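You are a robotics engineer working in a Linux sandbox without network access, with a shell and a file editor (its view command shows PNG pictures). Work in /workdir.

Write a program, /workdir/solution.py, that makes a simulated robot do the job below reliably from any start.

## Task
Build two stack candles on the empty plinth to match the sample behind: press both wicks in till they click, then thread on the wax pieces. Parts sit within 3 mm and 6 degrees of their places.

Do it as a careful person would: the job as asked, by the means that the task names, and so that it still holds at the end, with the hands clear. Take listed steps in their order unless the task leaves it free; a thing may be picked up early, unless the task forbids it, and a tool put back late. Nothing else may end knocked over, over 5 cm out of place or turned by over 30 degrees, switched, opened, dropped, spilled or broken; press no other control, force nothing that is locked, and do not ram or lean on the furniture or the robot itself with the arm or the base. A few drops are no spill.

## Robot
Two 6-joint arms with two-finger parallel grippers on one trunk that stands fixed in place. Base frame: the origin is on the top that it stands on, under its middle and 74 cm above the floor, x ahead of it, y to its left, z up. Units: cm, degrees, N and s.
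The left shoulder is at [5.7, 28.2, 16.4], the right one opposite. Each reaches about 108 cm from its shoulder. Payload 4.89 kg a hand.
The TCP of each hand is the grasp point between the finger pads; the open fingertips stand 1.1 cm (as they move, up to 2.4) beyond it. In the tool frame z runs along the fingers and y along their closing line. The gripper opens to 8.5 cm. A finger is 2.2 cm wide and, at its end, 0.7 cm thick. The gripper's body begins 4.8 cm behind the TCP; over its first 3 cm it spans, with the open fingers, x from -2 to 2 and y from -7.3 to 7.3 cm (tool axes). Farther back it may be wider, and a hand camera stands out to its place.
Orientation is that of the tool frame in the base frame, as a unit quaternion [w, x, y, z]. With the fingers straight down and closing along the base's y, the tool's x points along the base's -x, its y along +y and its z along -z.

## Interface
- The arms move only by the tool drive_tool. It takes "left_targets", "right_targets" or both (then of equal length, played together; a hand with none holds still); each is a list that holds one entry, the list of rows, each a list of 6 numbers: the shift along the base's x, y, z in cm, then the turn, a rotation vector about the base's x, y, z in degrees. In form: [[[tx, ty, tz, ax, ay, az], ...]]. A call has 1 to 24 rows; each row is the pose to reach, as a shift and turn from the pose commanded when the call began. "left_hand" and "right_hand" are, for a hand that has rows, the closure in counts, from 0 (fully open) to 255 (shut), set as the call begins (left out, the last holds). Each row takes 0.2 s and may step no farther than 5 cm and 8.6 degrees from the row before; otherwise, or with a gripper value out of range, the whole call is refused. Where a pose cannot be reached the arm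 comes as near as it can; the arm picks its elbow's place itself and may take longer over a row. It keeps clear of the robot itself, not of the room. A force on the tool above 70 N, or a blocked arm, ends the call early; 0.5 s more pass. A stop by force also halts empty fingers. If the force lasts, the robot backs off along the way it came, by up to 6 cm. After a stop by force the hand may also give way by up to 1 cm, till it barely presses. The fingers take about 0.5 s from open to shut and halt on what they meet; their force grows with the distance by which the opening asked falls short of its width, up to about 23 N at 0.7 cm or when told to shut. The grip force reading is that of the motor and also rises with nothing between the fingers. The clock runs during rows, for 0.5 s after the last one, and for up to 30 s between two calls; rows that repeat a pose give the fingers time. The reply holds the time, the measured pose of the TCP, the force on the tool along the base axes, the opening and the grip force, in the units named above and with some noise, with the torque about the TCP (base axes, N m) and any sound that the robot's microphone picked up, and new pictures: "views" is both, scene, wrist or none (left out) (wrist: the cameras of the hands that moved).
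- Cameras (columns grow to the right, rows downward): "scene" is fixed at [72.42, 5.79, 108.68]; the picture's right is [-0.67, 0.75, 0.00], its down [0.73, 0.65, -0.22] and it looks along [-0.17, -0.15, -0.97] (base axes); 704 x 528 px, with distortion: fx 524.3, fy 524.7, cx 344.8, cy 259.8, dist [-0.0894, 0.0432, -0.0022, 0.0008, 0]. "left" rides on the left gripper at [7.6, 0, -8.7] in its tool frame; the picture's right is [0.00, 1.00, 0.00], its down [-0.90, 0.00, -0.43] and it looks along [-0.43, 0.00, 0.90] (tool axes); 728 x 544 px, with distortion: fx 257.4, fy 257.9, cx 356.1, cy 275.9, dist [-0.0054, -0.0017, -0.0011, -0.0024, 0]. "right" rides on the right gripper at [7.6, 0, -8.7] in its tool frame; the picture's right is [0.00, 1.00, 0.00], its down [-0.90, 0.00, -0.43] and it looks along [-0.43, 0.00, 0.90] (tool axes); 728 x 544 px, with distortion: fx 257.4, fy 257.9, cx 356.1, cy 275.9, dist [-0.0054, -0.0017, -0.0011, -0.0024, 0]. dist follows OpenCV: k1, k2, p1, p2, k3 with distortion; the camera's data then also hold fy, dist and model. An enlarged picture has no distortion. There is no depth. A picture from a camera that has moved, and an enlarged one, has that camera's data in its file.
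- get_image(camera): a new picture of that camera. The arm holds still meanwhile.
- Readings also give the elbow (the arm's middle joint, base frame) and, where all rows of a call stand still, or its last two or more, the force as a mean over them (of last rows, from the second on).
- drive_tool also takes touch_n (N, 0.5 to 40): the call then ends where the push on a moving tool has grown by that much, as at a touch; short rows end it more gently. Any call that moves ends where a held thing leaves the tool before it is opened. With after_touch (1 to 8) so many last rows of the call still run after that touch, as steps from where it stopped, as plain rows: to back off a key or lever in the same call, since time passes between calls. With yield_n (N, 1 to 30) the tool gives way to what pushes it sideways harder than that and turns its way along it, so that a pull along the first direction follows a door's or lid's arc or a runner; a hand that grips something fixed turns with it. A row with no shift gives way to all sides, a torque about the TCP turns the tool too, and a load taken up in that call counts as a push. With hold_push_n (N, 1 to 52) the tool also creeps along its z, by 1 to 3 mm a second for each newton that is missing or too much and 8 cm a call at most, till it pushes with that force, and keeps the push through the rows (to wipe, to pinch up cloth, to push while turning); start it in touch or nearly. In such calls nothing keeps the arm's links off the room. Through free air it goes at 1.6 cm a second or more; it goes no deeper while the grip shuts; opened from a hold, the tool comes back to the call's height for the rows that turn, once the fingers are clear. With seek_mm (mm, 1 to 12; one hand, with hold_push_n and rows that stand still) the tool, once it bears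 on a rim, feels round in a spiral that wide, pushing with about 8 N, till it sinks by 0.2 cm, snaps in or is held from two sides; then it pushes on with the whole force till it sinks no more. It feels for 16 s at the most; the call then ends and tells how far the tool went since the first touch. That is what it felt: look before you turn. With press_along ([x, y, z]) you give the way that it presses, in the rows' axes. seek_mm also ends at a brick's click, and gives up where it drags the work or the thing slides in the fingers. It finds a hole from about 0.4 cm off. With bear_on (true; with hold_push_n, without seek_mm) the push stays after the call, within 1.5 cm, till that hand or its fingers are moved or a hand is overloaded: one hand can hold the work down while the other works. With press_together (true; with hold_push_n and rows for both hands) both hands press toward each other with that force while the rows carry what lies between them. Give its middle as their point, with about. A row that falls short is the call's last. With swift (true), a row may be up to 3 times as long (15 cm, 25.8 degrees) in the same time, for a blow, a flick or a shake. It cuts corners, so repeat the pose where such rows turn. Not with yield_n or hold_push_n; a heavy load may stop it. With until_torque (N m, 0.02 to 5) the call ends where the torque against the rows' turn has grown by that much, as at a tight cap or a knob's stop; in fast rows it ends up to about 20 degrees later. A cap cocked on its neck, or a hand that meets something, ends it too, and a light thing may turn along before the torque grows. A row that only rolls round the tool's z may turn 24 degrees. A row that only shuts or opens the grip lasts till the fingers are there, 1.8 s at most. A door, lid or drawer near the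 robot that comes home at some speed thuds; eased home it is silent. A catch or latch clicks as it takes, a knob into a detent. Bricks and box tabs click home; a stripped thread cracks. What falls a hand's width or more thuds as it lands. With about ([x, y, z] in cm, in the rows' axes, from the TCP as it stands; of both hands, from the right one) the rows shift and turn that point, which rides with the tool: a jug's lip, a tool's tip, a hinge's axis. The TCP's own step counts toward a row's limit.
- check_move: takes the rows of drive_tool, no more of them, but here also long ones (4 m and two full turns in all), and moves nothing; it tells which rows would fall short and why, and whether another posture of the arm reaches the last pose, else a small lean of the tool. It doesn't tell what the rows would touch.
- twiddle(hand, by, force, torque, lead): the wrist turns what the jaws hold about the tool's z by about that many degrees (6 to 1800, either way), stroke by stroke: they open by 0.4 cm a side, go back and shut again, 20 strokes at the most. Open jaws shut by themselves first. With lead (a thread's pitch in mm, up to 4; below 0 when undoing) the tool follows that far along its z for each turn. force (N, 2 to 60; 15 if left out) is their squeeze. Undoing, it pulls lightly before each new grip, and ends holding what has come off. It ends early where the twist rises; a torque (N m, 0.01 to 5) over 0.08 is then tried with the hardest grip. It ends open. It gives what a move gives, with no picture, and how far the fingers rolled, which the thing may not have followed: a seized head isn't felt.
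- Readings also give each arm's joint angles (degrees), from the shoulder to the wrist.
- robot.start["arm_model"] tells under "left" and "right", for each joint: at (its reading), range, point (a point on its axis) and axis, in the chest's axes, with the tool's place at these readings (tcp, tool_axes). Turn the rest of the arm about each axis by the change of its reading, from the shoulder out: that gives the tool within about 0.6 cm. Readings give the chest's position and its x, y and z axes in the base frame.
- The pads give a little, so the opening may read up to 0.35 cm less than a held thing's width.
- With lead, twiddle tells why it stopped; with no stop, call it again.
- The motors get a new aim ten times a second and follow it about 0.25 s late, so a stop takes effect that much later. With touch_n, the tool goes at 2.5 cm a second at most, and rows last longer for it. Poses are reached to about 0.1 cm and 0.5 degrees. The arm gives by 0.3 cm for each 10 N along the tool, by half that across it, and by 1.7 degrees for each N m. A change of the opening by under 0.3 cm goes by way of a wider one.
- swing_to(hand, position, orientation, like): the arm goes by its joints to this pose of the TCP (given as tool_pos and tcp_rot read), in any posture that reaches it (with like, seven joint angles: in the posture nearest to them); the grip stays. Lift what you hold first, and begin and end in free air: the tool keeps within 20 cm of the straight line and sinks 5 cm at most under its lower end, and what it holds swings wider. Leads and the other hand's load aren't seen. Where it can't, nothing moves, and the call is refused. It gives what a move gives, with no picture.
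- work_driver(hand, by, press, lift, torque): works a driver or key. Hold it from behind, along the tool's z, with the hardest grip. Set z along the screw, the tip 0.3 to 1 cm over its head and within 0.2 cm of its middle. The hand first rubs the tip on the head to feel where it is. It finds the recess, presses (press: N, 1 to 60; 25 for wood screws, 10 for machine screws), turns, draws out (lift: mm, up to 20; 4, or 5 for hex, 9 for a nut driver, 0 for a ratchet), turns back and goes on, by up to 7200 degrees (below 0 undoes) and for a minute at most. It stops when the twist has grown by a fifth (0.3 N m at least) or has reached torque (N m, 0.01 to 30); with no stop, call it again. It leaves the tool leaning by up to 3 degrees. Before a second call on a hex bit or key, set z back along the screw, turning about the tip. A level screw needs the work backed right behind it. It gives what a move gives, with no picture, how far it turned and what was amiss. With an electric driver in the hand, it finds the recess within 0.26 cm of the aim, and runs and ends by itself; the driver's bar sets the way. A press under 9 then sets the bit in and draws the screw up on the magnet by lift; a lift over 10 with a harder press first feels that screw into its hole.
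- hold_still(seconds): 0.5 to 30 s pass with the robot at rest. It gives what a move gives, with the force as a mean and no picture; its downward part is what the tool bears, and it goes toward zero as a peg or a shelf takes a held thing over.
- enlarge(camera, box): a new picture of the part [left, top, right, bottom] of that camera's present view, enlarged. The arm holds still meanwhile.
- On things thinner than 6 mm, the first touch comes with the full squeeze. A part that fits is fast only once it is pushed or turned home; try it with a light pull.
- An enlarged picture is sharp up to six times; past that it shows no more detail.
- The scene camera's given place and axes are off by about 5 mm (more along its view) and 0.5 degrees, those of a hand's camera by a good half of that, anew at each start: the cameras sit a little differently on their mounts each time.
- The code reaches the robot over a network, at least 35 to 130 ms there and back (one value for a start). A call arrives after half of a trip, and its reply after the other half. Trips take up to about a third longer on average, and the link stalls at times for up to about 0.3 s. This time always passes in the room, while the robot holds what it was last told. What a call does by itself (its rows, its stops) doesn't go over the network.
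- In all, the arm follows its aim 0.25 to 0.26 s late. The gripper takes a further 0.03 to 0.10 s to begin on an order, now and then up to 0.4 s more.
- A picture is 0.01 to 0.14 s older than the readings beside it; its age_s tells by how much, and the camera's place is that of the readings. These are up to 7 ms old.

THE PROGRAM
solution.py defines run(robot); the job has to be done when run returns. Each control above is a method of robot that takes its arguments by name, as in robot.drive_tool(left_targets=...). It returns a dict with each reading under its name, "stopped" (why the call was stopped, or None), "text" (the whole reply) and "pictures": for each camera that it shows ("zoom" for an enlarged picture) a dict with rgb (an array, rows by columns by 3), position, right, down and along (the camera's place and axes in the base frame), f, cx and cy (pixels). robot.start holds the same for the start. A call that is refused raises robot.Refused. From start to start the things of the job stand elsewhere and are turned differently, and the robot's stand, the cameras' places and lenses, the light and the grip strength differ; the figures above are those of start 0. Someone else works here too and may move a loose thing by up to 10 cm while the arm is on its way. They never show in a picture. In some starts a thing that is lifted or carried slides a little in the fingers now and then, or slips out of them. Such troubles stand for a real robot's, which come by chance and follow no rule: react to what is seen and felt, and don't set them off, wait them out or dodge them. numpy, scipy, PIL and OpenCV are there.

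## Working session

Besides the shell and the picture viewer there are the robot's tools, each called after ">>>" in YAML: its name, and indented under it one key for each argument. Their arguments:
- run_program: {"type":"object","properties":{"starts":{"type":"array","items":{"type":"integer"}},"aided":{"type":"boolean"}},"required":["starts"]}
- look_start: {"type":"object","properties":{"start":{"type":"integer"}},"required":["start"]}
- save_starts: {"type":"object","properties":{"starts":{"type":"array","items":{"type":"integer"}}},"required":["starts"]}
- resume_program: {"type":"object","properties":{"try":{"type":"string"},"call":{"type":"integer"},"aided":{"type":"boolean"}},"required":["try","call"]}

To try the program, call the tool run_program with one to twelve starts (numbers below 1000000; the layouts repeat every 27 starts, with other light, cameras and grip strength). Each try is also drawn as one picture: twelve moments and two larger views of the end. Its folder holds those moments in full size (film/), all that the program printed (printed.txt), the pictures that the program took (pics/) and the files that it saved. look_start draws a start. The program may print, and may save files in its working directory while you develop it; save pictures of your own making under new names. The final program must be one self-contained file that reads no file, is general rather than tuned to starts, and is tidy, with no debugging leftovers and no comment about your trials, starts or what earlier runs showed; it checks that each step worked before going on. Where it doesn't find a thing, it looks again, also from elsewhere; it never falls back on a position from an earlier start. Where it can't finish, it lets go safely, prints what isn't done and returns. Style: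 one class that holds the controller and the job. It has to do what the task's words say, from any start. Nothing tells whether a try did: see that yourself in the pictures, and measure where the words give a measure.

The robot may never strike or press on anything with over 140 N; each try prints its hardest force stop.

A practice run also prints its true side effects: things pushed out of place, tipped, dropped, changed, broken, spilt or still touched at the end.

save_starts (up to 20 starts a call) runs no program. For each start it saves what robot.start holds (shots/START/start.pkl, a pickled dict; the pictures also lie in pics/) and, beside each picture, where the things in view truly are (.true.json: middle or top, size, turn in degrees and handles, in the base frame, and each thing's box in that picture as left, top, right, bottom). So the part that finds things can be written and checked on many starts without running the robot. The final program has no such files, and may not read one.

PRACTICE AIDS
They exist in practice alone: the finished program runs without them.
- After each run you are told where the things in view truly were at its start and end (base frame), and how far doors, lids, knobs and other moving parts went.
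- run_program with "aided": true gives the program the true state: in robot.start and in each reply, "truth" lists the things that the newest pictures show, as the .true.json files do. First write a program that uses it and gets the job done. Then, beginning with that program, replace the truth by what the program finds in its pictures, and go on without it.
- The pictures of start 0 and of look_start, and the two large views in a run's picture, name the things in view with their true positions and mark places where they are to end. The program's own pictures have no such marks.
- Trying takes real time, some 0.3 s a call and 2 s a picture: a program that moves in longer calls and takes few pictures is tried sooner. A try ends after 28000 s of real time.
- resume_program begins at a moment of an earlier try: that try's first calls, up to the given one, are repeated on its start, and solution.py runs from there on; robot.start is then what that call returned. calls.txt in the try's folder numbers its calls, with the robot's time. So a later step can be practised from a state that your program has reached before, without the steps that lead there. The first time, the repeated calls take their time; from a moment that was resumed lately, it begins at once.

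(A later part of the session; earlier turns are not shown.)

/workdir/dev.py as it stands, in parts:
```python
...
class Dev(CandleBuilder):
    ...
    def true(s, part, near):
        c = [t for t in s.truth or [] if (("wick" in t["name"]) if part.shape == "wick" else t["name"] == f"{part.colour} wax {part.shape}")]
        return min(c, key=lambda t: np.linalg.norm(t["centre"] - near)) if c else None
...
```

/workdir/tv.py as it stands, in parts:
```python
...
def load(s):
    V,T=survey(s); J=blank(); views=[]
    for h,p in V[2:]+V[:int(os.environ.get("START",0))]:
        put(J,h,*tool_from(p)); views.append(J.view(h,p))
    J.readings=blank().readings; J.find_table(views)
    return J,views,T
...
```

```bash
cd /workdir; sed -n 330,860p solution.py
```

```text
        for centre, radius, facing in model.holes:
            centre = origin + axes @ centre
            if facing * unit(view.origin - centre) @ axes[:, 2] > 0.4:
                points = centre + radius * circle(24) @ axes.T
                pixels, scale = self.project(view, points)
                along = unit(np.roll(pixels, -1, 0) - np.roll(pixels, 1, 0))
                if radius * scale[0] > 2.5:
                    yield "hole", points, -facing * along @ [[0, -1], [1, 0]]
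        if len(model.rod):
            points = origin + model.rod[:, None] * axes[:, 2]
            along = unit(self.project(view, points + 0.1 * axes[:, 2])[0] - self.project(view, points)[0])
            yield "rod", points, along @ [[0, -1], [1, 0]]

    def edges(self, view, kind, colour, points, normals, reach):
        """For each point, how many pixels along its normal the edge truly lies, and if there is one."""
        pixels, scale = self.project(view, points)
        span = int(2 * min(reach * np.median(scale), 60)) + 4
        half_rod = np.clip(np.round(2 * ROD_RADIUS * scale), 2, 40).astype(int) if kind == "rod" else 0
        pad = int(np.max(half_rod)) + 5
        steps = np.arange(-span - pad, span + pad + 1) / 2
        line = pixels[:, None] + normals[:, None] * steps[:, None]
        rgb = cv2.GaussianBlur(self.sample(view.rgb, line), (5, 1), 1.0)
        slope = np.gradient(rgb, axis=1) * 2
        strength = np.linalg.norm(slope, axis=2)
        rows, middle = np.arange(len(points))[:, None], np.arange(pad, pad + 2 * span + 1)
        label = cv2.remap(view.label, line.clip(-9, 9999).astype(np.float32), None, cv2.INTER_NEAREST)
        if kind == "outline":
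            own = cv2.blur((label == LABELS[colour]).astype(np.float32), (3, 1))
            strength, gate = strength[:, middle], own[:, middle - 4] * (1.1 - own[:, middle + 4])
        elif kind == "hole":
            strength = np.maximum(slope.mean(2), -0.5 * slope.mean(2))[:, middle] * 4
            gate = np.ones_like(strength)
        else:
            strength = np.sqrt(strength[rows, middle - half_rod[:, None]] * strength[rows, middle + half_rod[:, None]])
            gate = (label[:, middle] <= LABELS["cream"]) * (rgb[:, middle, 2] > 70) * 1.0
        score = strength * cv2.dilate(gate, np.ones((1, 3)))
        best = score[:, 1:-1].argmax(1)[:, None] + 1
        before, peak, after = (strength[rows, best + step][:, 0] for step in (-1, 0, 1))
        fine = np.clip((after - before) / np.maximum(2 * (2 * peak - before - after), 1e-6), -1, 1)
        return (best[:, 0] + fine - span) / 2, score[rows, best][:, 0] > 4

    def fit(self, model, origin, axes, views, shift, turn=0.0, reach=(0.6, 0.3, 0.15, 0.1), frame=np.eye(3)):
        """Move a model till its edges lie on those in the views.

        shift and turn tell how far off the given pose may be, along and about the frame's axes.
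        The result holds the pose, and for each kind of edge the share that was matched.
        """
        slack = np.maximum(np.r_[np.broadcast_to(shift, 3), np.radians(np.broadcast_to(turn, 3))], 1e-5)
        frame = np.kron(np.eye(2), frame)
        prior = frame / slack ** 2 @ frame.T
        pivot = model.points.mean(0) if len(model.points) else np.zeros(3)
        moved, shares = np.zeros(6), {}
        for distance in reach:
            rows, gaps, weights, sizes, kinds = [], [], [], [], []
            middle = origin + axes @ pivot
            for view in views:
                for kind, points, normals in self.features(view, model, origin, axes):
                    pixels, scale = self.project(view, points)
                    seen = self.sample(view.free, pixels[None])[0] > 0.9
                    if seen.sum() < 8:
                        continue
                    points, normals, pixels, scale = points[seen], normals[seen], pixels[seen], scale[seen]
                    gap, found = self.edges(view, kind, model.colour, points, normals, distance)
                    skew = ((pixels - view.centre) / view.focal * normals).sum(1)
                    pull = np.c_[normals, -skew] @ view.axes * scale[:, None]
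                    rows.append(np.c_[pull, np.cross(points - middle, pull)])
                    gaps.append(gap)
                    weights.append(found)
                    sizes.append(scale)
                    kinds += [kind] * len(gap)
            if not rows:
                break
            rows, gaps, found, scale = map(np.concatenate, (rows, gaps, weights, sizes))
            noise, step = 0.4 + 0.02 * scale, np.zeros(6)
            for tolerance in noise + np.outer((1, 0.4, 0.2), distance * scale):
                weight = found / (1 + ((gaps - rows @ step) / tolerance) ** 2) ** 2 / (2 * noise) ** 2
                step = np.linalg.solve(rows.T * weight @ rows + prior, rows.T * weight @ gaps - prior @ moved)
            moved += step
            axes = Rotation.from_rotvec(step[3:]).as_matrix() @ axes
            origin = middle + step[:3] - axes @ pivot
            match = found * np.exp(-((gaps - rows @ step) / (0.6 + 0.05 * scale)) ** 2)
            shares = {kind: match[np.array(kinds) == kind].sum() / (kinds.count(kind) + 4) for kind in set(kinds)}
        return SimpleNamespace(origin=origin, axes=axes, sought=set(shares),
                               **{kind: shares.get(kind, 0.0) for kind in ("outline", "hole", "rod")})

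    # ---- Finding things ----

    def overhead(self, views, images, height):
        """The mean of the views' images on a level plane, as a map of the table."""
        total, count = 0, 0.5
        for view, image in zip(views, images):
            pixels = self.project(view, TABLE + height * UP)[0]
            total = total + self.sample(np.float32(image) * view.free, pixels)
            count = count + self.sample(view.free, pixels)
        return total / count

    @staticmethod
    def best_placing(maps, masks_of, area):
        """Where in an area, and how turned, a pattern of masks matches maps of the table best."""
        best = (-np.inf, 0 * UP, np.eye(3))
        for heading in np.arange(0.0, 360, 5):
            axes = turned(heading)
            masks = masks_of(grid((-13, 13.1), (-13, 13.1)) @ axes)
            score = sum(cv2.filter2D(chart, -1, np.float32(mask / mask.sum())) for chart, mask in zip(maps, masks))
            score[~area] = -np.inf
            if score.max() > best[0]:
                best = score.max(), TABLE.reshape(-1, 3)[score.argmax()], axes
        return best

    def find_table(self, views):
        """Note the table's rectangle, with its x axis along the longer sides."""
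        bare = self.overhead(views, [view.label == LABELS["table"] for view in views], 0) > 0.5
        bare = cv2.morphologyEx(np.uint8(bare), cv2.MORPH_OPEN, np.ones((13, 13)))
        if not bare.any():
            raise RuntimeError("the table is not in sight")
        centre, size, heading = cv2.minAreaRect(np.float32(TABLE[bare > 0][:, :2]))
        self.table = SimpleNamespace(origin=np.r_[centre, 0], axes=turned(heading + 90 * (size[1] > size[0])),
                                     half=np.array([max(size), min(size)]) / 2)

    def inset(self, points):
        """How far points lie inside the table's edges."""
        return (self.table.half - abs((points - self.table.origin) @ self.table.axes[:, :2])).min(-1)

    def find_sample(self, views):
        """Note where the sample stands, if it is on the table."""
        candles = [list(map(self.part, names)) for names in CANDLES]
        maps = []
        for pieces in candles:
            heights = SAMPLE_STAND[2] + SEAT + np.cumsum([0] + [piece.height for piece in pieces])
            for piece, height in zip(pieces, heights):
                piece.origin = height * UP
            maps.append(sum(self.overhead(views, [view.label == LABELS[piece.colour] for view in views],
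                                          piece.origin[2]) for piece in pieces) / 12)
        score, origin, axes = self.best_placing(
            maps, lambda local: np.linalg.norm(local - SOCKETS[:, None, None], axis=-1) < 1.6, self.inset(TABLE) > -5)
        if score > 0.25:
            self.stand = SimpleNamespace(origin=origin, axes=axes)
            self.sample_parts = []
            for pieces, socket in zip(candles, SOCKETS):
                wick = self.part("yellow wick")
                wick.origin = (SAMPLE_STAND[2] + SEAT - wick.height) * UP
                for part in [wick, *pieces]:
                    part.origin = part.origin + origin + axes @ socket
                    self.sample_parts.append(part)

    def find_plinth(self, views):
        """Find the plinth: a dark slab with two sockets, or with what has been built in them."""
        images = [(view.label == LABELS["grey"]) * np.sign(-0.1 - view.light) - (view.label == LABELS["table"])
                  for view in views]
        dark = self.overhead(views, images, PLINTH[2] / 2)
        if self.stand:
            dark[prism_gap((TABLE - self.stand.origin) @ self.stand.axes, SAMPLE_STAND, 0) <= 0] = -0.5
        area = self.inset(TABLE) > 0
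        if self.plinth:
            area &= np.linalg.norm(TABLE - self.plinth.origin, axis=2) < 20

        def masks_of(local):
            gap = prism_gap(local, PLINTH, 1.0)
            return gap < -0.3, abs(gap - 1.7) < 1

        built = [[part for part in candle if part.placed] for candle in self.candles]
        corners = circle(24) + np.sign(level(np.arange(24) * 15 + 1.0)) * (np.array(PLINTH) - 1)
        holes = [(socket + (PLINTH[2] - SOCKET_BEVEL) * UP, SOCKET_RADIUS, 1)
                 for socket, parts in zip(SOCKETS, built) if not parts]
        model = self.model(np.r_[corners, corners + PLINTH[2] * UP], "grey", holes)
        for _ in range(4):
            score, origin, axes = self.best_placing([dark, -0.5 * dark], masks_of, area)
            fit = self.fit(model, origin, self.sided(axes), views, (1, 1, 0), (0, 0, 5), reach=(1, 0.6, 0.3, 0.15))
            tops = [(parts[-1], fit.origin + fit.axes @ socket + parts[-1].origin[2] * UP)
                    for socket, parts in zip(SOCKETS, built) if parts]
            if score > 0.4 and (fit.hole > 0.4 or not holes) and all(self.shows(views, *top) for top in tops):
                self.note_plinth(fit.origin, self.sided(fit.axes))
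                return True
            area &= np.linalg.norm(TABLE - origin, axis=2) > PLINTH[1]
        return False

    def sided(self, axes):
        """The plinth's axes, turned so that its first socket is on the side of the sample's first candle.

        Where the sample doesn't tell, the first socket is the one to the right or, of two in line, the nearer.
        """
        known = self.plinth or self.stand
        way = known.axes[:, 0] if known and abs(axes[:, 0] @ known.axes[:, 0]) > 0.4 else (0.15, 1, 0)
        return axes if axes[:, 0] @ way > 0 else axes * [-1, -1, 1]

    def note_plinth(self, origin, axes):
        """Note the plinth's place, and with it that of all that is built on it."""
        self.plinth = SimpleNamespace(origin=origin, axes=axes)
        for number, candle in enumerate(self.candles):
            for part in candle:
                if part.placed:
                    part.origin = self.seat_of(part, number)

    def shows(self, views, part, origin):
        """Whether any view has a part's colour where its top would be if it stood at a point."""
        face = origin + 0.7 * part.radius * circle(24)[None] + (part.height + part.waist) / 2 * UP
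        return any(self.sample(np.float32(view.label == LABELS[part.colour]), self.project(view, face)[0]).mean() > 0.3
                   for view in views)

    def socket(self, number):
        """The point on the table under a socket."""
        return self.plinth.origin + self.plinth.axes @ SOCKETS[number]

    def ground(self, point):
        """The height of what a part at this place would rest on."""
        local = (point * [1, 1, 0] - self.plinth.origin) @ self.plinth.axes
        return PLINTH[2] * (prism_gap(local, PLINTH, 1.0) < 0)

    def known_parts(self, but=()):
        return [part for part in self.parts + self.sample_parts
                if part.origin is not None and not any(part is other for other in but)]

    def hiding(self, view, parts):
        """A copy of a view in which these parts count as out of sight."""
        free = self.blot(view, view.free.copy(), map(middle_of, parts), [part.radius + 0.3 for part in parts])
        return SimpleNamespace(**{**vars(view), "free": free})

    def spots(self, parts, views, near=0, within=np.inf):
        """Places on the table that show the colour of these parts."""
        chart = self.overhead(views, [view.label == LABELS[parts[0].colour] for view in views], 1.3) ** 2
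        chart = cv2.GaussianBlur(chart, (0, 0), 2) - cv2.GaussianBlur(chart, (0, 0), 8)
        peaks = (chart == cv2.dilate(chart, np.ones((9, 9)))) & (chart > 0.04)
        peaks &= (self.inset(TABLE) > 0) & (np.linalg.norm(TABLE - near, axis=2) < within)
        return TABLE[peaks][np.argsort(-chart[peaks])[:len(parts) + 4]]

    def calibrate(self, views):
        """Find how the cameras sit on their mounts, so that all sightings of each piece agree."""
        sightings = []
        for colour in dict.fromkeys(part.colour for part in self.parts):
            parts = [part for part in self.parts if part.colour == colour and part.shape != "wick"]
            for spot in self.spots(parts, views):
                fits = [[self.fit(self.model_of(part), spot, np.eye(3), [view], (1, 1, 0)) for view in views]
                        for part in parts]
                best = np.argmax([sum(fit.outline for fit in row) for row in fits])
                height, mark = parts[best].height / 2, len(sightings)
                for view, fit in zip(views, fits[best]):
                    if fit.outline > 0.55:
                        ray = unit((fit.origin + height * UP - view.origin) @ view.axes.T @ view.given[1])
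                        sightings.append((view.hand == "left", mark, height, view.given[0], ray, view.tool[1]))
        if len(sightings) < 8:
            return
        left, mark, height, origin, ray, tool = map(np.array, zip(*sightings))
        mark = np.unique(mark, return_inverse=True)[1]
        weight = ray[:, 2] ** 2 / (0.015 + 0.001 * (origin[:, 2] - height))

        def misfit(mounts):
            own = np.where(left[:, None], mounts[:6], mounts[6:])
            start = origin + np.einsum("nij,nj->ni", tool, own[:, :3])
            way = ray + np.cross(np.einsum("nij,nj->ni", tool, own[:, 3:]), ray)
            spots = (start + way * ((height - start[:, 2]) / way[:, 2])[:, None]).T[:2]
            means = [np.bincount(mark, row * weight ** 2) / np.bincount(mark, weight ** 2) for row in spots]
            errors = (spots - np.array(means)[:, mark]) * weight
            return np.r_[errors.ravel(), mounts / np.tile(np.repeat([0.25, 0.005], 3), 2)]

        mounts = least_squares(misfit, np.zeros(12), loss="soft_l1", x_scale="jac").x
< truncated lines 256-287 >
.../ 2)

        fit, score = fits[0], max(map(score_of, fits))
        if tumbled:
            fit = max(fits, key=likeness)
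            score = max(score, np.median([score_of(one) for one in alone(fit)]) - 0.1)
        if part.shape not in ONE_WAY_UP and lean_of(fit.axes) > 90:
            fit.origin, fit.axes = fit.origin + part.height * fit.axes[:, 2], fit.axes * [1, -1, -1]
        fit.score = score * (self.gaps(fit.origin + fit.axes[:, 2] * part.height / 2, sought).min() > 0.3)
        return fit

    def find_parts(self, parts, views, tumbled=False, **area):
        """Note where these parts are, and return those that the views don't show."""
        missing, least = [], 0.3 if tumbled and len(views) > 3 else 0.4
        for colour in dict.fromkeys(part.colour for part in parts):
            alike = [part for part in parts if part.colour == colour]
            others = [other for other in self.known_parts(alike) if other.colour == colour]
            masked = [self.hiding(view, others) for view in views]
            spots = self.spots(alike, masked, **area)
            fits = [[self.resting(part, spot, masked, tumbled, alike) for spot in spots] for part in alike]
            scores = np.array([[fit.score for fit in row] + [least] * len(alike) for row in fits])
            for part, row, choice in zip(alike, fits, linear_sum_assignment(-scores)[1]):
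                if choice < len(row):
                    part.origin, part.axes = row[choice].origin, row[choice].axes
                else:
                    missing.append(part)
        return missing

    # ---- The arms among the things ----

    def hand_spheres(self, hand, opening=None):
        """The gripper and its camera as spheres in the tool frame: x, y, z, radius and the room to keep round it."""
        opening = self.opening(hand) if opening is None else opening
        half, tip = opening / 2, fingertip(opening)
        finger = [(x, half + 0.35, tip - back, 0.6, 0.1) for x in (-0.6, 0.6) for back in (0.5, 1.4, 2.3, 3.2)]
        finger += [(0, half + 1.3, tip - 4.0, 1.1, 0.2), (0, half + 2.4, tip - 5.1, 1.3, 0.2),
                   (0, half / 2 + 4.1, tip / 2 - 6.8, 1.5, 0.3), (0, 5.6, -8.5, 1.8, 0.3), (0, 1.6, -6.9, 2.1, 0.3)]
        finger += [(x, y, z, 1.0, 0.2) for x in (-1.1, 1.1)
                   for y, z in np.linspace((half + 0.8, tip - 4.6), (1.3, -7.7), 4)[:3]]
        body = [(0, 0, z, 4.0, 0.8) for z in (-11, -14, -17, -20.5)]
        body += [(-4, 0, -10.4, 2.6, 0.5), (7.9, 0, -10.1, 2.2, 0.5), (5, 0, -13, 2.2, 0.5)]
        return np.r_[finger, np.multiply(finger, [1, -1, 1, 1, 1]), body]

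    @staticmethod
    def arm_spheres(hand, poses):
        """Centres and radii of spheres along the arm at each pose, and the degrees left to a joint's limit."""
        mirror = np.array([1, -SIDES[hand], 1])
        axes = tool_axes(poses)
        x, z = axes[..., 0] * mirror, axes[..., 2] * mirror
        wrist = poses[:, :3] * mirror - 24.2 * z
        away = np.linalg.norm((wrist - RIGHT_SHOULDER)[:, :2], axis=1)
        pan = heading_of((wrist - RIGHT_SHOULDER).T) - np.degrees(np.arcsin(np.minimum(13.4 / away, 1)))
        out, across = level(pan), level(pan + 90)
        link = unit(np.cross(across, z))
        forearm_end = wrist + 10 * link - 13.4 * across
        reach, rise = ((forearm_end - RIGHT_SHOULDER) * out).sum(1), forearm_end[:, 2] - RIGHT_SHOULDER[2]
        cosine = (reach ** 2 + rise ** 2 - UPPER_ARM ** 2 - FOREARM ** 2) / (2 * UPPER_ARM * FOREARM)
        bend = np.arccos(cosine.clip(-1, 1))
        lift = np.arctan2(reach, rise) - np.arctan2(FOREARM * np.sin(bend), UPPER_ARM + FOREARM * np.cos(bend))
        flex = np.degrees(lift + bend - np.arctan2(link[:, 2], -(link * out).sum(1)))
        roll = np.degrees(np.arctan2((np.cross(link, x) * z).sum(1), (link * x).sum(1)))
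        slack = np.min([150 - abs(pan), 4 * (away - 19), 85 - abs(np.degrees(lift)), np.degrees(bend) - 18,
                        155 - np.degrees(bend), flex + 55, 260 - flex, 166 - abs(roll)], 0)
        shoulder = np.broadcast_to(RIGHT_SHOULDER, wrist.shape)
        elbow = shoulder + UPPER_ARM * (np.sin(lift)[:, None] * out + np.cos(lift)[:, None] * UP)
        limbs = ((shoulder, shoulder + 14.5 * across, 4, 6.5),
                 (shoulder + 13.8 * across, elbow + 13.8 * across, 8, 5.0),
                 (elbow + 14.5 * across, elbow, 3, 6.5),
                 (elbow, forearm_end, 8, 4.4),
                 (forearm_end, wrist + 10 * link, 3, 4.5),
                 (wrist + 11 * link, wrist, 3, 4.5))
        centres = np.concatenate([np.linspace(start, end, count, axis=1) for start, end, count, _ in limbs], 1)
        return centres * mirror, np.concatenate([[radius] * count for *_, count, radius in limbs]), slack

    def prisms(self, but=()):
        """All that stands on the table, as prisms: centres, axes, half sizes and roundings."""
        prisms = [(np.array(centre), np.eye(3), half, rounding) for centre, half, rounding in ROBOT_STAND]
        if self.plinth and not any(other is self.plinth for other in but):
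            prisms.append((self.plinth.origin, self.plinth.axes, PLINTH, 1.0))
        if self.stand:
            prisms.append((self.stand.origin, self.stand.axes, np.add(SAMPLE_STAND, [0, 0, PLINTH[2]]), 0.0))
        for part in self.known_parts(but):
            bodies = [(part.radius, part.height)] + [(0.4, WICK_LENGTH)] * (part.shape == "wick")
            prisms += [(part.origin + part.axes[:, 2] * height / 2, part.axes, (radius, radius, height / 2), radius)
                       for radius, height in bodies]
        return [np.array(column, np.float32) for column in zip(*prisms)]

    def gaps(self, points, but=()):
        """The distance of each point from each thing on the table, save those in but."""
        middles, axes, halves, roundings = self.prisms(but)
        local = (np.float32(points) @ np.hstack(axes)).reshape(*points.shape[:-1], -1, 3)
        return prism_gap(local - np.einsum("pi,pij->pj", middles, axes), halves, roundings)

    def room(self, hand, poses, opening=None, but=(), load=None):
        """How many centimetres each sphere of the arm has to spare at each pose; below zero where it can't be.

        The other arm is taken to be parked. The things in but are left out.
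        load is a part in the hand, with its pose in the tool frame.
        """
        own = self.hand_spheres(hand, opening)
        hand_count = len(own)
        if load:
            own = np.r_[own, self.load_spheres(load)]
        held = poses[:, None, :3] + own[:, :3] @ tool_axes(poses).transpose(0, 2, 1)
        arm, arm_radii, slack = self.arm_spheres(hand, poses)
        centres = np.float32(np.concatenate([held, arm], 1))
        radii = np.r_[own[:, 3] + own[:, 4], arm_radii + 1.0]
        gaps = self.gaps(centres, but)
        own_base = list(SIDES).index(hand)
        gaps[:, len(own):len(own) + 12, own_base] = np.inf
        gaps = gaps.min(2)
        bulky = np.r_[np.flatnonzero(own[:hand_count, 3] > 1.7), hand_count:centres.shape[1]]
        gaps[:, bulky] = np.minimum(gaps[:, bulky], centres[:, bulky, 2] + 1)
        # A wall may stand a little beyond either end of the table, or behind the robot.
        to_end = self.table.half[0] - abs((centres - self.table.origin) @ self.table.axes[:, 0])
        gaps = np.minimum(gaps, np.minimum(to_end, centres[..., 0] + 10) + WALL_GAP)
        parked = mirrored(PARKED, other_hand(hand))
        other_arm, other_radii, _ = self.arm_spheres(other_hand(hand), parked[None])
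        other_grip = parked[:3] - np.outer([3, 12], tool_axes(parked)[:, 2])
        apart = np.linalg.norm(centres[:, bulky, None] - np.r_[other_arm[0], other_grip], axis=3)
        gaps[:, bulky] = np.minimum(gaps[:, bulky], (apart - np.r_[other_radii + 3, 10, 12]).min(2))
        apart = np.linalg.norm(held[:, :, None] - arm[:, None, :22], axis=3) - arm_radii[:22]
        gaps[:, :len(own)] = np.minimum(gaps[:, :len(own)], apart.min(2))
        return np.c_[gaps - radii, slack / 5]

    @staticmethod
    def load_spheres(load):
        part = load.part
        spheres = [(*(part.radius - 0.9) * way + height * UP, 0.95, 0.2)
                   for way in circle(6) for height in (0.8, part.height - 0.8)]
        if part.shape == "wick":
            spheres += [(0, 0, height, 0.7, 0.5) for height in np.arange(3, WICK_LENGTH, 1.5)]
        spheres = np.array(spheres)
        return np.c_[load.origin + spheres[:, :3] @ load.axes.T, spheres[:, 3:]]

    @staticmethod
    def steps(waypoints, length=2.0, angle=4.0):
        """Poses along straight lines through waypoints."""
        poses = [waypoints[0]]
        for start, end in zip(waypoints, waypoints[1:]):
            size = max(np.linalg.norm((end - start)[:3]) / length, np.linalg.norm((end - start)[3:]) / angle)
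            poses += list(np.linspace(start, end, int(size) + 2)[1:])
        return np.array(poses)

    def routes(self, hand, goal, opening):
        """The waypoints of ways to a pose, the short ones with room to spare first."""
        start = self.pose(hand)
        plain, winding = [], []
        for laps in (-1, 0, 1):
            end = goal + [0, 0, 0, 360 * (laps + np.round((start[3] - goal[3]) / 360)), 0]
            for height in (0, 12, 18, 24, 30, 38, 46):
                first, last = (raised(pose, max(0, height - pose[2])) for pose in (start, end))
                plain.append([start, first, last, end])
                if height < min(end[2], 20):
                    for back in (0, 8):
                        below = end + np.r_[(first[2] - end[2]) * UP - back * level(end[3]), 0, 0]
                        plain.append([start, first, below, end])
                if height > 20:
                    for y in (0, 15, 30):
                        middle = np.array([45, SIDES[hand] * y, height, (start[3] + end[3]) / 2, 20])
                        plain.append([start, first, middle, last, end])
                    plain.append([start, first, np.r_[first[:4], 10], np.r_[last[:4], 10], last, end])
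            for _ in range(400):
                first, middle, last = np.linspace(start, end, 3) + self.chance.uniform(*DETOUR, (3, 5))
                winding.append([start, first, middle, last, end])
        least = np.minimum(self.room(hand, np.array([start, goal]), opening, load=self.load).min(0) - 0.2, 0)

        def clear(routes):
            paths = [self.steps(waypoints) for waypoints in routes]
            queue = sorted((len(poses), number, False) for number, poses in enumerate(paths))
            while queue:
                cost, number, rated = heapq.heappop(queue)
                if rated:
                    yield routes[number]
                elif self.arm_spheres(hand, paths[number])[2].min() > 5 * least[-1]:
                    room = self.room(hand, paths[number], opening, load=self.load)
                    heights = paths[number][:, 2]
                    cost += ((heights - CARRY).clip(0) / 4 if self.load else 3 * (heights < CRUISE)).sum()
                    cost += ((3 - room.min(1)).clip(0) ** 2).sum()
                    if (room > least).all():
                        heapq.heappush(queue, (cost, number, True))

        for routes in (plain, winding):
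            yield from islice(clear(routes), 12)
    # ---- Moving ----

    def rows(self, hand, poses):
        """Poses as shifts and turns from the commanded pose. The turns run on past half a lap."""
        position, axes = self.aims[hand]
        turns = Rotation.from_matrix(tool_axes(poses) @ axes.T).as_rotvec(degrees=True)
        for before, turn in zip(turns, turns[1:]):
            if np.linalg.norm(turn - before) > 180:
                turn -= 360 * unit(turn)
        return np.c_[poses[:, :3] - position, turns]

    def drive(self, hand, rows, **options):
        """Play rows of shifts and turns. Returns whether a touch ended them."""
        stopped = self.ask("drive_tool", **{f"{hand}_targets": [rows.tolist()]}, **options)["stopped"]
        position = self.aims[hand][0] + rows[-1, :3]
        axes = Rotation.from_rotvec(rows[-1, 3:], degrees=True).as_matrix() @ self.aims[hand][1]
        shift = self.tool(hand)[0] - position
        turn = Rotation.from_matrix(self.tool(hand)[1] @ axes.T).as_rotvec()
        short = np.linalg.norm(shift) > 1 or np.linalg.norm(turn) > 0.05
        # The commanded pose can't be read, so the estimate of it is drawn toward the measured one.
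        share = 1 if stopped or short else 0.25
        self.aims[hand] = position + share * shift, Rotation.from_rotvec(share * turn).as_matrix() @ axes
        touched = bool(stopped) and "as was asked" in stopped
        if not touched and (stopped or short):
            raise RuntimeError(stopped or "the arm fell short of its aim")
        return touched

    def move(self, hand, *waypoints, **options):
        """Go along straight lines through poses. Returns whether a touch ended the move."""
        poses = [self.pose(hand)]
        poses[0][3] += 360 * np.round((waypoints[0][3] - poses[0][3]) / 360)
        for waypoint in waypoints:
            if len(poses) == 1 or abs(waypoint - poses[-1]).max() > 0.01:
                poses += [*self.steps([poses[-1], waypoint], 3.5, 6.5)[1:], waypoint]
        return any(self.drive(hand, self.rows(hand, np.array(poses[first:first + 20])), **options)
                   for first in range(1, len(poses), 20))

    def shift(self, hand, offset, step=2.0, **options):
        """Go straight by an offset, leaving all else as it is. Returns whether a touch ended the move."""
        count = min(int(np.linalg.norm(offset) / step) + 1, 24)
        return self.drive(hand, np.outer(np.arange(1, count + 1) / count, np.r_[offset, 0, 0, 0]), **options)

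    def lower(self, hand, height, step, **options):
        """Go straight down to a height, as a yielding tool does best. Returns whether a touch ended the move."""
        return self.shift(hand, (height - self.aims[hand][0][2]) * UP, step, yield_n=YIELD, **options)

    def grip(self, hand, opening, **options):
        self.shift(hand, np.zeros(3), **{f"{hand}_hand": int(np.clip(255 * (1 - opening / 8.5), 0, 255))}, **options)

    def travel(self, hand, goal, opening=None, alone=False):
        """Go to a pose round whatever stands in the way, with the other arm parked. Returns whether there is a way."""
        for waypoints in self.routes(hand, goal, opening):
            if not alone:
                self.park(other_hand(hand))
            rows = self.rows(hand, self.steps(waypoints, 25, 40)[1:25])
            if "fall short" not in self.ask("check_move", **{f"{hand}_targets": [rows.tolist()]})["text"]:
                if opening and abs(self.opening(hand) - opening) > 0.2:
                    self.grip(hand, opening)
                self.move(hand, *waypoints[1:])
                return True
        return False
```

```bash
cd /workdir; sed -n 860,1341p solution.py
```

```text
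        return False

    def park(self, hand):
        if not self.parked(hand) and not self.travel(hand, mirrored(PARKED, hand), alone=True):
            raise RuntimeError(f"the {hand} arm has no clear way out")

    def parked(self, hand):
        return np.linalg.norm(self.pose(hand)[:3] - mirrored(PARKED, hand)[:3]) < 2

    # ---- Looking about ----

    def survey(self):
        """Views of the whole table from both hands, which end parked."""
        views = []
        for hand in SIDES:
            self.shift(hand, max(0, 40 - self.pose(hand)[2]) * UP, 3.5)
        for pose in (*SURVEY, PARKED):
            for hand in SIDES:
                self.move(hand, mirrored(pose, hand))
                views.append(self.photo(hand))
        return views

    def views_of(self, point, distance, count=2, tilts=(10, 30)):
        """Views of a point from several sides, as far as an arm can get there."""
        options = []
        for hand in [self.load.hand] if self.load else SIDES:
            poses = np.array([[*point, heading, tilt] for heading in np.arange(0.0, 360, 30) for tilt in tilts])
            poses[:, :3] -= tool_axes(poses) @ (CAMERA + distance * SIGHT)
            poses = list(poses[self.room(hand, poses, load=self.load).min(1) > 1])
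            options.append((len(poses) * (1 if self.parked(hand) else 2), hand, poses))
        _, hand, poses = max(options, key=lambda option: option[0])
        views = []
        while poses and len(views) < count:
            pose = min(poses, key=lambda pose: angle_between(pose[3], self.pose(hand)[3]) - 2 * pose[4])
            poses = [other for other in poses if angle_between(other[3], pose[3]) > 50]
            if self.travel(hand, pose):
                views.append(self.photo(hand))
                if self.load:
                    self.blot(views[-1], views[-1].free, [self.tool(hand)[0]], [self.load.part.radius + 1])
        return views

    def search_points(self):
        return list(self.table.origin + SEARCH_POINTS @ self.table.axes.T)

    def search(self, part, near):
        """Find a part that is not where it was, in whatever pose it has come to rest."""
        for point in [near * [1, 1, 0], *self.search_points()]:
            part.origin = None
            views = self.views_of(point, 42)
            if views and not self.find_parts([part], views, True, near=point, within=45):
                views = self.views_of(part.origin, 24, 3, (10, 30, 50))
                if not views or not self.find_parts([part], views, True, near=part.origin, within=8):
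                    return
        part.origin = None
        raise RuntimeError(f"the {part.name} is nowhere to be seen")

    def search_plinth(self):
        for point in [self.plinth.origin] * bool(self.plinth) + self.search_points():
            views = self.views_of(point, 42)
            if views and self.find_plinth(views):
                return
        raise RuntimeError("the plinth is nowhere to be seen")

    def still_there(self, part, hand):
        """Look at a part from close by and note its place. Returns whether it is about where it was."""
        view, before, toppled = self.photo(hand), part.origin, lean_of(part.axes) > 1
        found = not toppled and not self.find_parts([part], [view], near=before, within=14)
        if not found:
            fit = self.fit(self.model_of(part), before, part.axes, [view], (0.5, 0.5, 0.05), 2 * toppled)
            part.origin, part.axes = fit.origin, fit.axes
            found = fit.outline > (0.35 if toppled else 0.55)
        if not found:
            self.search(part, before)
        return found and np.linalg.norm(part.origin - before) < 1

    # ---- Gripping ----

    @staticmethod
    def grasp(part, hand, heading, tilt, ground=0.0, usual=True):
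        """A way to grip a part: the pose, the width to grip, and the poses before it.

        The usual way has the pads' lower front corners beside the part's axis, just above its foot.
        Otherwise the pads' ends take the part by its waist. A standing wick is neared from above its tip.
        """
        wick, width = part.shape == "wick", 2 * part.radius
        if usual:
            height, anchor = STUD_LENGTH + 0.2 if wick else 0.28, (-PAD_HALF_WIDTH - 0.1, 0, fingertip(width) - 0.12)
        else:
            height, anchor = part.waist, (-0.78 * np.sin(np.radians(tilt)), 0, fingertip(width) - 0.5)
        pose = np.r_[part.origin + height * part.axes[:, 2], heading, tilt]
        axes = tool_axes(pose)
        pose[:3] -= axes @ anchor
        pose[2] = max(pose[2], ground + 0.25 + PAD_HALF_WIDTH * abs(axes[2, 0]) - fingertip(width) * axes[2, 2])
        near = drawn_back(pose)
        high = raised(near, 14 * max(part.axes[2, 2], 0) * wick)
        return SimpleNamespace(hand=hand, usual=usual, width=width, opening=width + 1.6,
                               pose=pose, near=near, high=high)

    def grasps(self, part, hand):
        """The ways to grip a part as it rests, each with a cost for the regrasps that would follow."""
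        lean, top = lean_of(part.axes), heading_of(part.axes[:, 2])
        if 10 < lean < 170:
            sides = [(top, lean), (top + 180, -lean)]
        else:
            sides = [(heading, -180 * (lean > 90)) for heading in np.arange(0.0, 360, 15)]
        ground = self.ground(middle_of(part))
        for heading, lean in sides:
            if TABLE_TILTS[0] - 8 < TILT - lean < TABLE_TILTS[1]:
                yield 0, self.grasp(part, hand, heading, TILT - lean, ground)
            for tilt in (*np.linspace(*TABLE_TILTS, 6), FLIP_TILTS[1]):
                left_over = abs(tilt + lean - np.clip(tilt + lean, *TABLE_TILTS))
                cost = 3.5 + left_over / 20 + 6 * (left_over > 72)
                if part.shape != "wick" or abs(tilt + lean) > SEATING_TILTS[0]:
                    yield cost, self.grasp(part, hand, heading, tilt, ground, usual=False)

    @staticmethod
    def hold_of(part, grasp, position, axes):
        """A part in the hand, with its pose in the frame of a tool."""
        return SimpleNamespace(part=part, hand=grasp.hand, usual=grasp.usual, width=grasp.width, opening=grasp.opening,
                               origin=(part.origin - position) @ axes, axes=axes.T @ part.axes, tries=0)

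    def usual_hold(self, part, hand):
        upright = self.part(f"{part.colour} {part.shape}")
        upright.origin = np.zeros(3)
        grasp = self.grasp(upright, hand, 0.0, TILT)
        return self.hold_of(upright, grasp, grasp.pose[:3], tool_axes(grasp.pose))

    @staticmethod
    def carrying(load, point, heading, tilts=SEATING_TILTS):
        """The pose at which the held part has its foot at a point and is as upright as the tilts allow."""
        pose = np.r_[point, heading, np.clip(np.degrees(np.arctan2(load.axes[0, 2], -load.axes[2, 2])), *tilts)]
        pose[:3] -= tool_axes(pose) @ load.origin
        return pose

    def times_tried(self, hand, pose):
        """How often the like of a pose has been used for the present part. It counts against using it again."""
        return sum(used == hand and np.linalg.norm((pose - other)[:3]) < 2.5 and angle_between(pose[3], other[3]) < 25
                   for used, other in self.tries)

    def ranked_grasps(self, part):
        """The grasps that have room, both at the part and at its candle, from the best down."""
        options, seatings = [], {hand: self.seatings(self.usual_hold(part, hand)) for hand in SIDES}
        best, _ = max(sum(seatings.values(), []), default=(0, 0))
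        for hand in SIDES:
            for cost, grasp in sorted(self.grasps(part, hand), key=lambda option: option[0]):
                if options and -cost < max(merit for merit, _ in options):
                    break
                path = [grasp.high, grasp.near, grasp.pose, raised(grasp.pose, LIFT)]
                if self.arm_spheres(hand, np.array(path))[2].min() > 0:
                    room = self.room(hand, self.steps(path, 1.5), grasp.opening, [part]).min()
                    onward = [merit - best - angle_between(grasp.pose[3], way) / 200 for merit, way in seatings[hand]]
                    cost += angle_between(grasp.pose[3], self.pose(hand)[3]) / 300 + 0.3 * self.parked(hand)
                    cost += self.times_tried(hand, grasp.pose)
                    if room > 0:
                        options.append((merit_of(room) + max(onward, default=-4) * grasp.usual - cost, grasp))
        return [grasp for _, grasp in sorted(options, key=lambda option: -option[0])]

    def pick(self, part):
        """Grip a part and lift it. If it has been moved, only note where it is now."""
        for grasp in self.ranked_grasps(part):
            self.tries.append((grasp.hand, grasp.pose))
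            if self.travel(grasp.hand, grasp.high, grasp.opening):
                break
        else:
            self.search(part, part.origin)
            raise RuntimeError(f"no hand has room to grip the {part.name}")
        hand = grasp.hand
        if not self.still_there(part, hand):
            return
        ground = self.ground(middle_of(part))
        grasp = self.grasp(part, hand, *grasp.pose[3:], ground, grasp.usual)
        if grasp.high[2] > grasp.near[2] + 1:
            self.move(hand, grasp.near)
            if not self.still_there(part, hand):
                return
        if not self.move(hand, grasp.near, grasp.pose, touch_n=6):
            self.grip(hand, grasp.width - SQUEEZE)
            if abs(self.opening(hand) - grasp.width) < 0.5:
                self.load = self.hold_of(part, grasp, *self.tool(hand))
                part.origin = None
                self.shift(hand, LIFT * UP)
                return
            self.grip(hand, grasp.opening)
        self.move(hand, grasp.near)
        self.search(part, part.origin)

    def holds_well(self, view):
        """Measure how the part sits in the fingers. Returns whether it can be put in place like that."""
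        load, (position, tool) = self.load, view.tool
        model, usual = self.model_of(load.part), self.usual_hold(load.part, load.hand)
        origin, axes, frame = position + tool @ load.origin, tool @ load.axes, tool @ usual.axes
        slid = self.fit(self.model(model.points, model.colour), origin, axes, [view], 1.0, 0, (1, 0.5, 0.2)).origin
        fits = [self.fit(model, origin, axes, [view], (0.3, 0.3, 0.04), (2, 0.2, 0), (0.35, 0.2, 0.1, 0.06), frame),
                self.fit(model, slid, axes, [view], 1.0, (2, 0.5, 0), (0.12, 0.08, 0.06), frame),
                self.fit(model, slid, axes, [view], 1.0, 20, (1, 0.6, 0.3, 0.15, 0.08))]
        fit = fits[np.argmax(np.subtract([fit.outline + fit.hole + fit.rod for fit in fits], (0, 0.2, 0.4)))]
        if fit.outline + fit.hole + fit.rod < 0.6:
            return False
        load.origin, load.axes = (fit.origin - position) @ tool, tool.T @ fit.axes
        # A piece that doesn't show its bore is likely askew, so it is threaded only as a last resort.
        if fit.hole < 0.5 and fit.rod < 0.3 and len(self.tries) < 8:
            return False
        return np.linalg.norm(load.origin - usual.origin) < 0.6 and lean_of(usual.axes.T @ load.axes) < 6

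    def let_go(self):
        """Open the fingers and draw them back."""
        load, self.load = self.load, None
        position, axes = self.tool(load.hand)
        load.part.origin, load.part.axes = position + axes @ load.origin, axes @ load.axes
        self.grip(load.hand, load.opening, yield_n=YIELD)
        self.shift(load.hand, -STAND_OFF * axes[:, 2])

    def free_spots(self):
        """Spots on the table that are easy to reach and far from its edges and from all things, the best first."""
        spots = TABLE[::10, ::10].reshape(-1, 3)
        space = np.minimum(self.gaps(spots + UP).min(1), self.inset(spots) - 4)
        return spots[np.argsort(np.linalg.norm(spots - WORK_SPOT, axis=1) / 6 - space.clip(None, 12))[:15]]

    def set_down(self):
        """Stand the held part, as upright as the hand can, where there is most room to grip it anew."""
        load, hand = self.load, self.load.hand
        pose = self.carrying(load, 0 * UP, 0.0, TABLE_TILTS)
        if lean_of(tool_axes(pose) @ load.axes) > 35:
            pose = self.carrying(load, 0 * UP, 0.0, FLIP_TILTS)
        spheres, up = self.hand_spheres(hand), tool_axes(pose)[2]
        lowest = -(spheres[:, :3] @ up - spheres[:, 3]).min()  # the TCP's height with the hand just clear of the table
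        pose[2] = max(pose[2] - (self.model_of(load.part).points @ (up @ load.axes)).min(), lowest)
        for spot in self.free_spots():
            poses = [np.r_[spot + turned(heading) @ pose[:3], heading, pose[4]] for heading in np.arange(0.0, 360, 30)]
            paths = [self.steps([raised(low, LIFT), low, drawn_back(low)]) for low in poses]
            rooms = [self.room(hand, path, load.opening, load=load).min(1).clip(None, 3) for path in paths]
            for choice in np.argsort([-room.mean() for room in rooms])[:3]:
                if rooms[choice].min() > 0 and self.travel(hand, paths[choice][0]):
                    self.shift(hand, (max(pose[2] - 2, lowest) - pose[2] - LIFT) * UP, 0.35, touch_n=2)
                    self.let_go()
                    return
        raise RuntimeError(f"there is no free spot for the {load.part.name}")

    # ---- Building ----

    def seat_of(self, part, number):
        """Where a part's foot belongs in a candle."""
        names = [other.name for other in self.candles[number]]
        below = self.candles[number][1:names.index(part.name)]
        height = SEAT - part.height if part.shape == "wick" else SEAT + sum(other.height for other in below)
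        return self.socket(number) + height * UP

    def seating(self, load, heading, seat):
        """The poses for putting the held part on its seat: two to look from, one above it and one on it."""
        wick, seated = load.part.shape == "wick", self.carrying(load, seat, heading)
        above = raised(seated, (PLINTH[2] + 1 if wick else WICK_TOP + 1.3) - seat[2])
        back = SAMPLE_STAND[2] * wick * UP - 5.5 * level(heading)
        looks = [above + np.r_[back + 5 * side * level(heading + 90), 0, 0] for side in (-1, 1)]
        return [*looks, above, seated]

    def seatings(self, load):
        """Merit and heading of each way in which the held part can be put in place."""
        options, hand, seat = [], load.hand, self.seat_of(load.part, self.number)
        aside = [part for part in self.candles[self.number] if part.placed or part.name == load.part.name]
        aside.append(self.plinth)
        for heading in np.arange(0.0, 360, 15):
            *looks, above, seated = path = self.seating(load, heading, seat)
            if self.arm_spheres(hand, np.array(path))[2].min() > 0:
                room = min(self.room(hand, self.steps([*looks, above]), load.width, aside, load).min(),
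                           self.room(hand, self.steps([above, seated, drawn_back(seated)]), load.opening, aside).min())
                if room > 0:
                    options.append((merit_of(room) - self.times_tried(hand, seated), heading))
        return options

    def ranked_seatings(self, load):
        heading = self.pose(load.hand)[3]
        options = sorted(self.seatings(load), key=lambda option: angle_between(option[1], heading) / 200 - option[0])
        return [self.seating(load, heading, self.seat_of(load.part, self.number)) for _, heading in options]

    def measure_seat(self, part, views):
        """The part's seat, from two close views of the socket or the wick's tip; None if they don't show it."""
        if part.shape == "wick":
            model, place = self.model(holes=[((PLINTH[2] - SOCKET_BEVEL) * UP, SOCKET_RADIUS, 1)]), 0 * UP
            slack = 0.5, 0
        else:
            model, place = self.model(rod=np.linspace(-5, -0.4, 24)), WICK_TOP * UP
            slack = (0.5, 0.5, 0), (0.3, 0.3, 0)
        place = place + self.socket(self.number)
        for reach in ((1.2, 0.8, 0.4), (0.7, 0.4, 0.2, 0.1, 0.07)):
            fit = self.fit(model, place, np.eye(3), views, *slack, reach)
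            place[:2] = fit.origin[:2]
        if max(fit.hole, fit.rod) < 0.5:
            return None
        offset = (place - self.socket(self.number)) * [1, 1, 0]
        if np.linalg.norm(offset) > 0.6:
            self.note_plinth(self.plinth.origin + offset, self.plinth.axes)
        return np.r_[place[:2], self.seat_of(part, self.number)[2]]

    def align(self, load, seat):
        """Bring the held part upright over its seat. The joints stick in short steps, so each try takes a run-up."""
        lead = load.origin + load.axes[:, 2] * (0 if load.part.shape == "wick" else load.part.height / 2)
        position, axes = self.tool(load.hand)
        turn = np.cross(axes @ load.axes[:, 2], UP)
        axes = Rotation.from_rotvec(turn).as_matrix() @ axes
        for gain in (1, 0.8, 0.5, 0.5, 0.4, 0.4, 0.4, 0.4):
            error = (seat - position - axes @ lead) * [1, 1, 0]
            if gain < 1 and np.linalg.norm(error) < 0.025:
                break
            turns = np.tile(np.degrees(turn) * (gain == 1), (len(RUN_UP), 1))
            self.drive(load.hand, np.c_[RUN_UP + gain * error, turns], yield_n=YIELD)
            position, axes = self.tool(load.hand)

    def press(self, hand):
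        """Press the held part down little by little till the wick clicks."""
        for _ in range(16):
            if self.clicked[self.number] or self.readings[f"{hand}_ft_force"][2] > 10:
                break
            self.lower(hand, self.aims[hand][0][2] - 0.07, 1)

    def descend(self, load, seated):
        """Bring the aligned part down to where it can be let go. Returns whether it got there.

        A gripped piece can lever a clicked wick loose, so it is only set on the tip and left to slide down.
        Where the wick has yet to click, the part is taken all the way to its seat and pressed.
        """
        hand, height = load.hand, seated[2]
        if load.part.shape == "wick":
            self.clicked[self.number] = False
        if self.clicked[self.number]:
            if self.lower(hand, height + WICK_TOP - ENTRY - self.seat_of(load.part, self.number)[2], 0.3, touch_n=2.5):
                return False
        if self.clicked[self.number]:
            return True
        if not self.lower(hand, height + 1, 0.8, touch_n=4):
            self.lower(hand, height - 0.6, 0.07, touch_n=2.5)
            self.press(hand)
        return self.pose(hand)[2] < height + 0.5

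    def put_in_place(self):
        """Press the held wick into its socket, or thread the held piece on its wick.

        Returns False if the part has to be gripped anew.
        """
        load = self.load
        part, hand = load.part, load.hand
        load.tries += 1
        for first, second, _, seated in self.ranked_seatings(load):
            self.tries.append((hand, seated))
            if self.travel(hand, first):
                break
        else:
            return False
        views = [self.photo(hand, CLOSE_UP)]
        self.move(hand, second)
        views.append(self.photo(hand, CLOSE_UP))
        if not self.holds_well(views[1]):
            return False
        seat = self.measure_seat(part, views)
        if seat is None:
            self.search_plinth()
            return True
        above, seated = self.seating(load, first[3], seat)[2:]
        self.move(hand, above)
        self.align(load, seat)
        if not self.descend(load, seated):
            self.shift(hand, (above[2] - self.pose(hand)[2]) * UP)
            raise RuntimeError(f"the {part.name} met something above its seat")
        self.let_go()
        self.check_seated(part, [self.photo(hand)])
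        return True

    def check_seated(self, part, views=()):
        """Note whether a part is on its seat. If the views don't show it there, look from elsewhere."""
        seat = self.seat_of(part, self.number)
        part.origin, part.axes = seat, np.eye(3)
        part.placed = self.shows(views, part, seat) or self.shows(self.views_of(seat, 24), part, seat)
        if not part.placed:
            part.origin = None

    def press_again(self, part):
        """Click a wick that is loose, by gripping and pressing the topmost part of its candle."""
        for hand in sorted(SIDES, key=self.parked):
            load = self.usual_hold(part, hand)
            for *_, seated in self.ranked_seatings(load):
                self.tries.append((hand, seated))
                pose = raised(seated, 0.3 * (part.shape == "wick"))
                if self.travel(hand, drawn_back(pose), load.opening):
                    if not self.move(hand, pose, touch_n=6):
                        self.grip(hand, load.width - SQUEEZE)
                        self.press(hand)
                        self.grip(hand, load.opening, yield_n=YIELD)
                    self.move(hand, drawn_back(pose))
                    return

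    def secure(self, part):
        """See that the wick under a placed part is fast. If it stays silent, the loose one may be the other."""
        for _ in range(4):
            if not self.clicked[self.number]:
                self.press_again(part)
        if not self.clicked[self.number]:
            self.clicked = [False, False]

    def notice_loss(self, part):
        """If the part has left the fingers, find out where it went."""
        load = self.load
        if load and self.opening(load.hand) < load.width - SQUEEZE + 0.3:
            print(f"The {part.name} slipped out of the fingers.")
            place, self.load = self.tool(load.hand)[0], None
            self.ask("drive_tool", **{f"{load.hand}_targets": [[[0] * 6]], f"{load.hand}_hand": 100})
            if np.linalg.norm((place - self.socket(self.number))[:2]) < 3:
                self.check_seated(part)
            if not part.placed:
                self.search(part, place)

    def install(self, part):
        """Get a part from the table to its place in the candle, going over any step that fails."""
        self.tries, problems = [], 0
        for _ in range(30):
            try:
                self.notice_loss(part)
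                if part.placed:
                    self.secure(part)
                    return
                if self.load:
                    if not (self.load.usual and self.load.tries < 3 and self.put_in_place()):
                        self.set_down()
                        self.search(part, part.origin)
                elif part.origin is None:
                    self.search(part, self.socket(self.number))
                else:
                    self.pick(part)
            except RuntimeError as problem:
                print(f"Trouble with the {part.name}: {problem}")
                problems += 1
                if problems == 8:
                    break
        self.empty_hand()

    def empty_hand(self):
        """Put down whatever is still held: on a free spot, or else gently on what lies below."""
        if self.load:
            try:
                self.set_down()
            except RuntimeError:
                if self.load:
                    self.shift(self.load.hand, -self.pose(self.load.hand)[2] * UP, 1, touch_n=2)
                    self.let_go()

    def find_all(self):
        views = self.survey()
        self.find_table(views)
        self.calibrate(views)
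        self.find_sample(views)
        if not self.find_plinth(views):
            self.search_plinth()
        self.find_parts(self.find_parts(self.parts, views), views, tumbled=True)

    def build(self):
        """Put in both wicks, then the pieces from the lowest up, and look the candles over."""
        self.find_all()
        steps = sorted((self.seat_of(part, number)[2], number, count)
                       for number, candle in enumerate(self.candles) for count, part in enumerate(candle))
        for _, number, count in steps:
            self.number = number
            if all(part.placed for part in self.candles[number][:count]):
                self.install(self.candles[number][count])
        for number, (*_, top) in enumerate(self.candles):
            self.number = number
            if top.placed:
                self.secure(top)
                self.check_seated(top)

    def run(self):
        """Do the job, end with the hands empty and clear whatever happens, and tell what is done."""
        for step in (self.build, self.empty_hand, lambda: self.park("left"), lambda: self.park("right")):
            try:
                step()
            except (RuntimeError, ValueError, cv2.error) as problem:
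                print(f"Stopped: {problem}")
        for number, candle in enumerate(self.candles):
            undone = [f"{part.name} not in place" for part in candle if not part.placed]
            undone += ["wick not heard to click"] * (not self.clicked[number])
            print(f"Candle {number + 1}: {', '.join(undone) or 'done'}")


def run(robot):
    CandleBuilder(robot).run()
```

```bash
cd /workdir; ls runs/037_start1998; ls runs/037_start1998/pics | tail -5; ls runs/037_start1998/film; ls shots | tr '\n' ' '
```

```text
calls.txt
film
film.png
pics
printed.txt
solution.py
374_right.png
377_right.json
377_right.png
381_right.json
381_right.png
00_0s.png
01_22s.png
02_44s.png
03_69s.png
04_95s.png
05_123s.png
06_164s.png
07_208s.png
08_260s.png
09_325s.png
10_403s.png
11_477s.png
0 1 10 11 12 13 14 15 16 17 18 19 2 20 21 22 23 24 25 26 3 4 5 6 7 8 9 
```

```bash
cd /workdir; cat > /tmp/mont37.py <<'E'
import glob, cv2, numpy as np, os
tiles=[]
for d in sorted(glob.glob('runs/037_*')):
    ps=sorted(glob.glob(d+'/pics/*.png'), key=lambda p:int(os.path.basename(p).split('_')[0]))
    im=cv2.imread(ps[-1])
    im=im[30:400,160:560].copy()
    cv2.putText(im,d.split('start')[1],(5,25),0,0.8,(255,255,255),2)
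    tiles.append(im)
rows=[np.hstack(tiles[i:i+4]) for i in range(0,12,4)]
cv2.imwrite('pics/end037.png',np.vstack(rows))
E
python3 /tmp/mont37.py; python3 - <<'E'
import json,glob
f=sorted(glob.glob('/workdir/shots/0/pics/*scene*.true.json'))[0]
d=json.load(open(f))
print(type(d), d if not isinstance(d,(list,dict)) else '')
print(json.dumps(d)[:3000])
E
```

```text
<class 'dict'> 
{"time_s": 0.0, "things": [{"name": "candle plinth", "centre": [32.5, -5.8, 1.0], "size": [20.0, 9.0, 2.0], "yaw": 83.0, "tilt": 0, "foot_top_z": [0.0, 2.0], "box": [383, 158, 472, 249]}, {"name": "green wax disc", "centre": [37.6, -23.0, 0.8], "size": [5.5, 5.2, 1.6], "yaw": -1.0, "tilt": 0, "foot_top_z": [0.0, 1.6], "box": [340, 158, 365, 183]}, {"name": "pink wax ball", "centre": [47.0, -5.6, 1.7], "size": [4.2, 4.0, 3.4], "yaw": -9.0, "tilt": 0, "foot_top_z": [0.0, 3.4], "box": [374, 242, 393, 261]}, {"name": "yellow wax spindle", "centre": [54.5, -19.5, 1.2], "size": [5.0, 4.8, 2.4], "yaw": 60.0, "tilt": 0, "foot_top_z": [0.0, 2.4], "box": [300, 222, 323, 246]}, {"name": "purple wax drum", "centre": [28.1, -43.8, 1.4], "size": [3.8, 3.6, 2.8], "yaw": -6.0, "tilt": 0, "foot_top_z": [0.0, 2.8], "box": [304, 74, 321, 94]}, {"name": "orange wax cone", "centre": [51.1, 19.4, 1.4], "size": [4.4, 4.2, 2.8], "yaw": 15.0, "tilt": 0, "foot_top_z": [0.0, 2.8], "box": [451, 335, 472, 356]}, {"name": "cream wax dome", "centre": [63.4, -19.3, 1.0], "size": [3.2, 3.0, 2.0], "yaw": 113.0, "tilt": 0, "foot_top_z": [0.0, 2.0], "box": [276, 258, 291, 274]}, {"name": "orange wax drum", "centre": [53.8, -10.3, 1.4], "size": [3.8, 3.6, 2.8], "yaw": -155.0, "tilt": 0, "foot_top_z": [0.0, 2.8], "box": [336, 250, 354, 270]}, {"name": "pink wax spindle", "centre": [49.3, -44.4, 1.2], "size": [5.0, 4.8, 2.4], "yaw":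 -61.0, "tilt": 0, "foot_top_z": [0.0, 2.4]}, {"name": "blue wax disc", "centre": [45.9, 32.5, 0.8], "size": [5.5, 5.2, 1.6], "yaw": -121.0, "tilt": 0, "foot_top_z": [0.0, 1.6], "box": [513, 355, 541, 383]}, {"name": "green wax cone", "centre": [60.2, -35.5, 1.4], "size": [4.4, 4.2, 2.8], "yaw": -108.0, "tilt": 0, "foot_top_z": [0.0, 2.8], "box": [229, 197, 251, 217]}, {"name": "yellow wax ball", "centre": [44.9, -18.6, 1.7], "size": [4.2, 4.0, 3.4], "yaw": -138.0, "tilt": 0, "foot_top_z": [0.0, 3.4], "box": [334, 195, 354, 215]}, {"name": "purple wax dome", "centre": [32.4, 19.6, 1.0], "size": [3.2, 3.0, 2.0], "yaw": 118.0, "tilt": 0, "foot_top_z": [0.0, 2.0], "box": [510, 273, 526, 287]}, {"name": "brass footed wick", "centre": [36.1, -29.1, 9.1], "size": [3.8, 3.8, 18.1], "yaw": 89.0, "tilt": 0, "foot_top_z": [0.0, 18.1], "box": [328, 109, 345, 156]}, {"name": "brass footed wick", "centre": [23.8, 10.9, 9.1], "size": [3.8, 3.8, 18.1], "yaw": 50.0, "tilt": 0, "foot_top_z": [0.0, 18.1], "box": [502, 197, 540, 233]}]}
```

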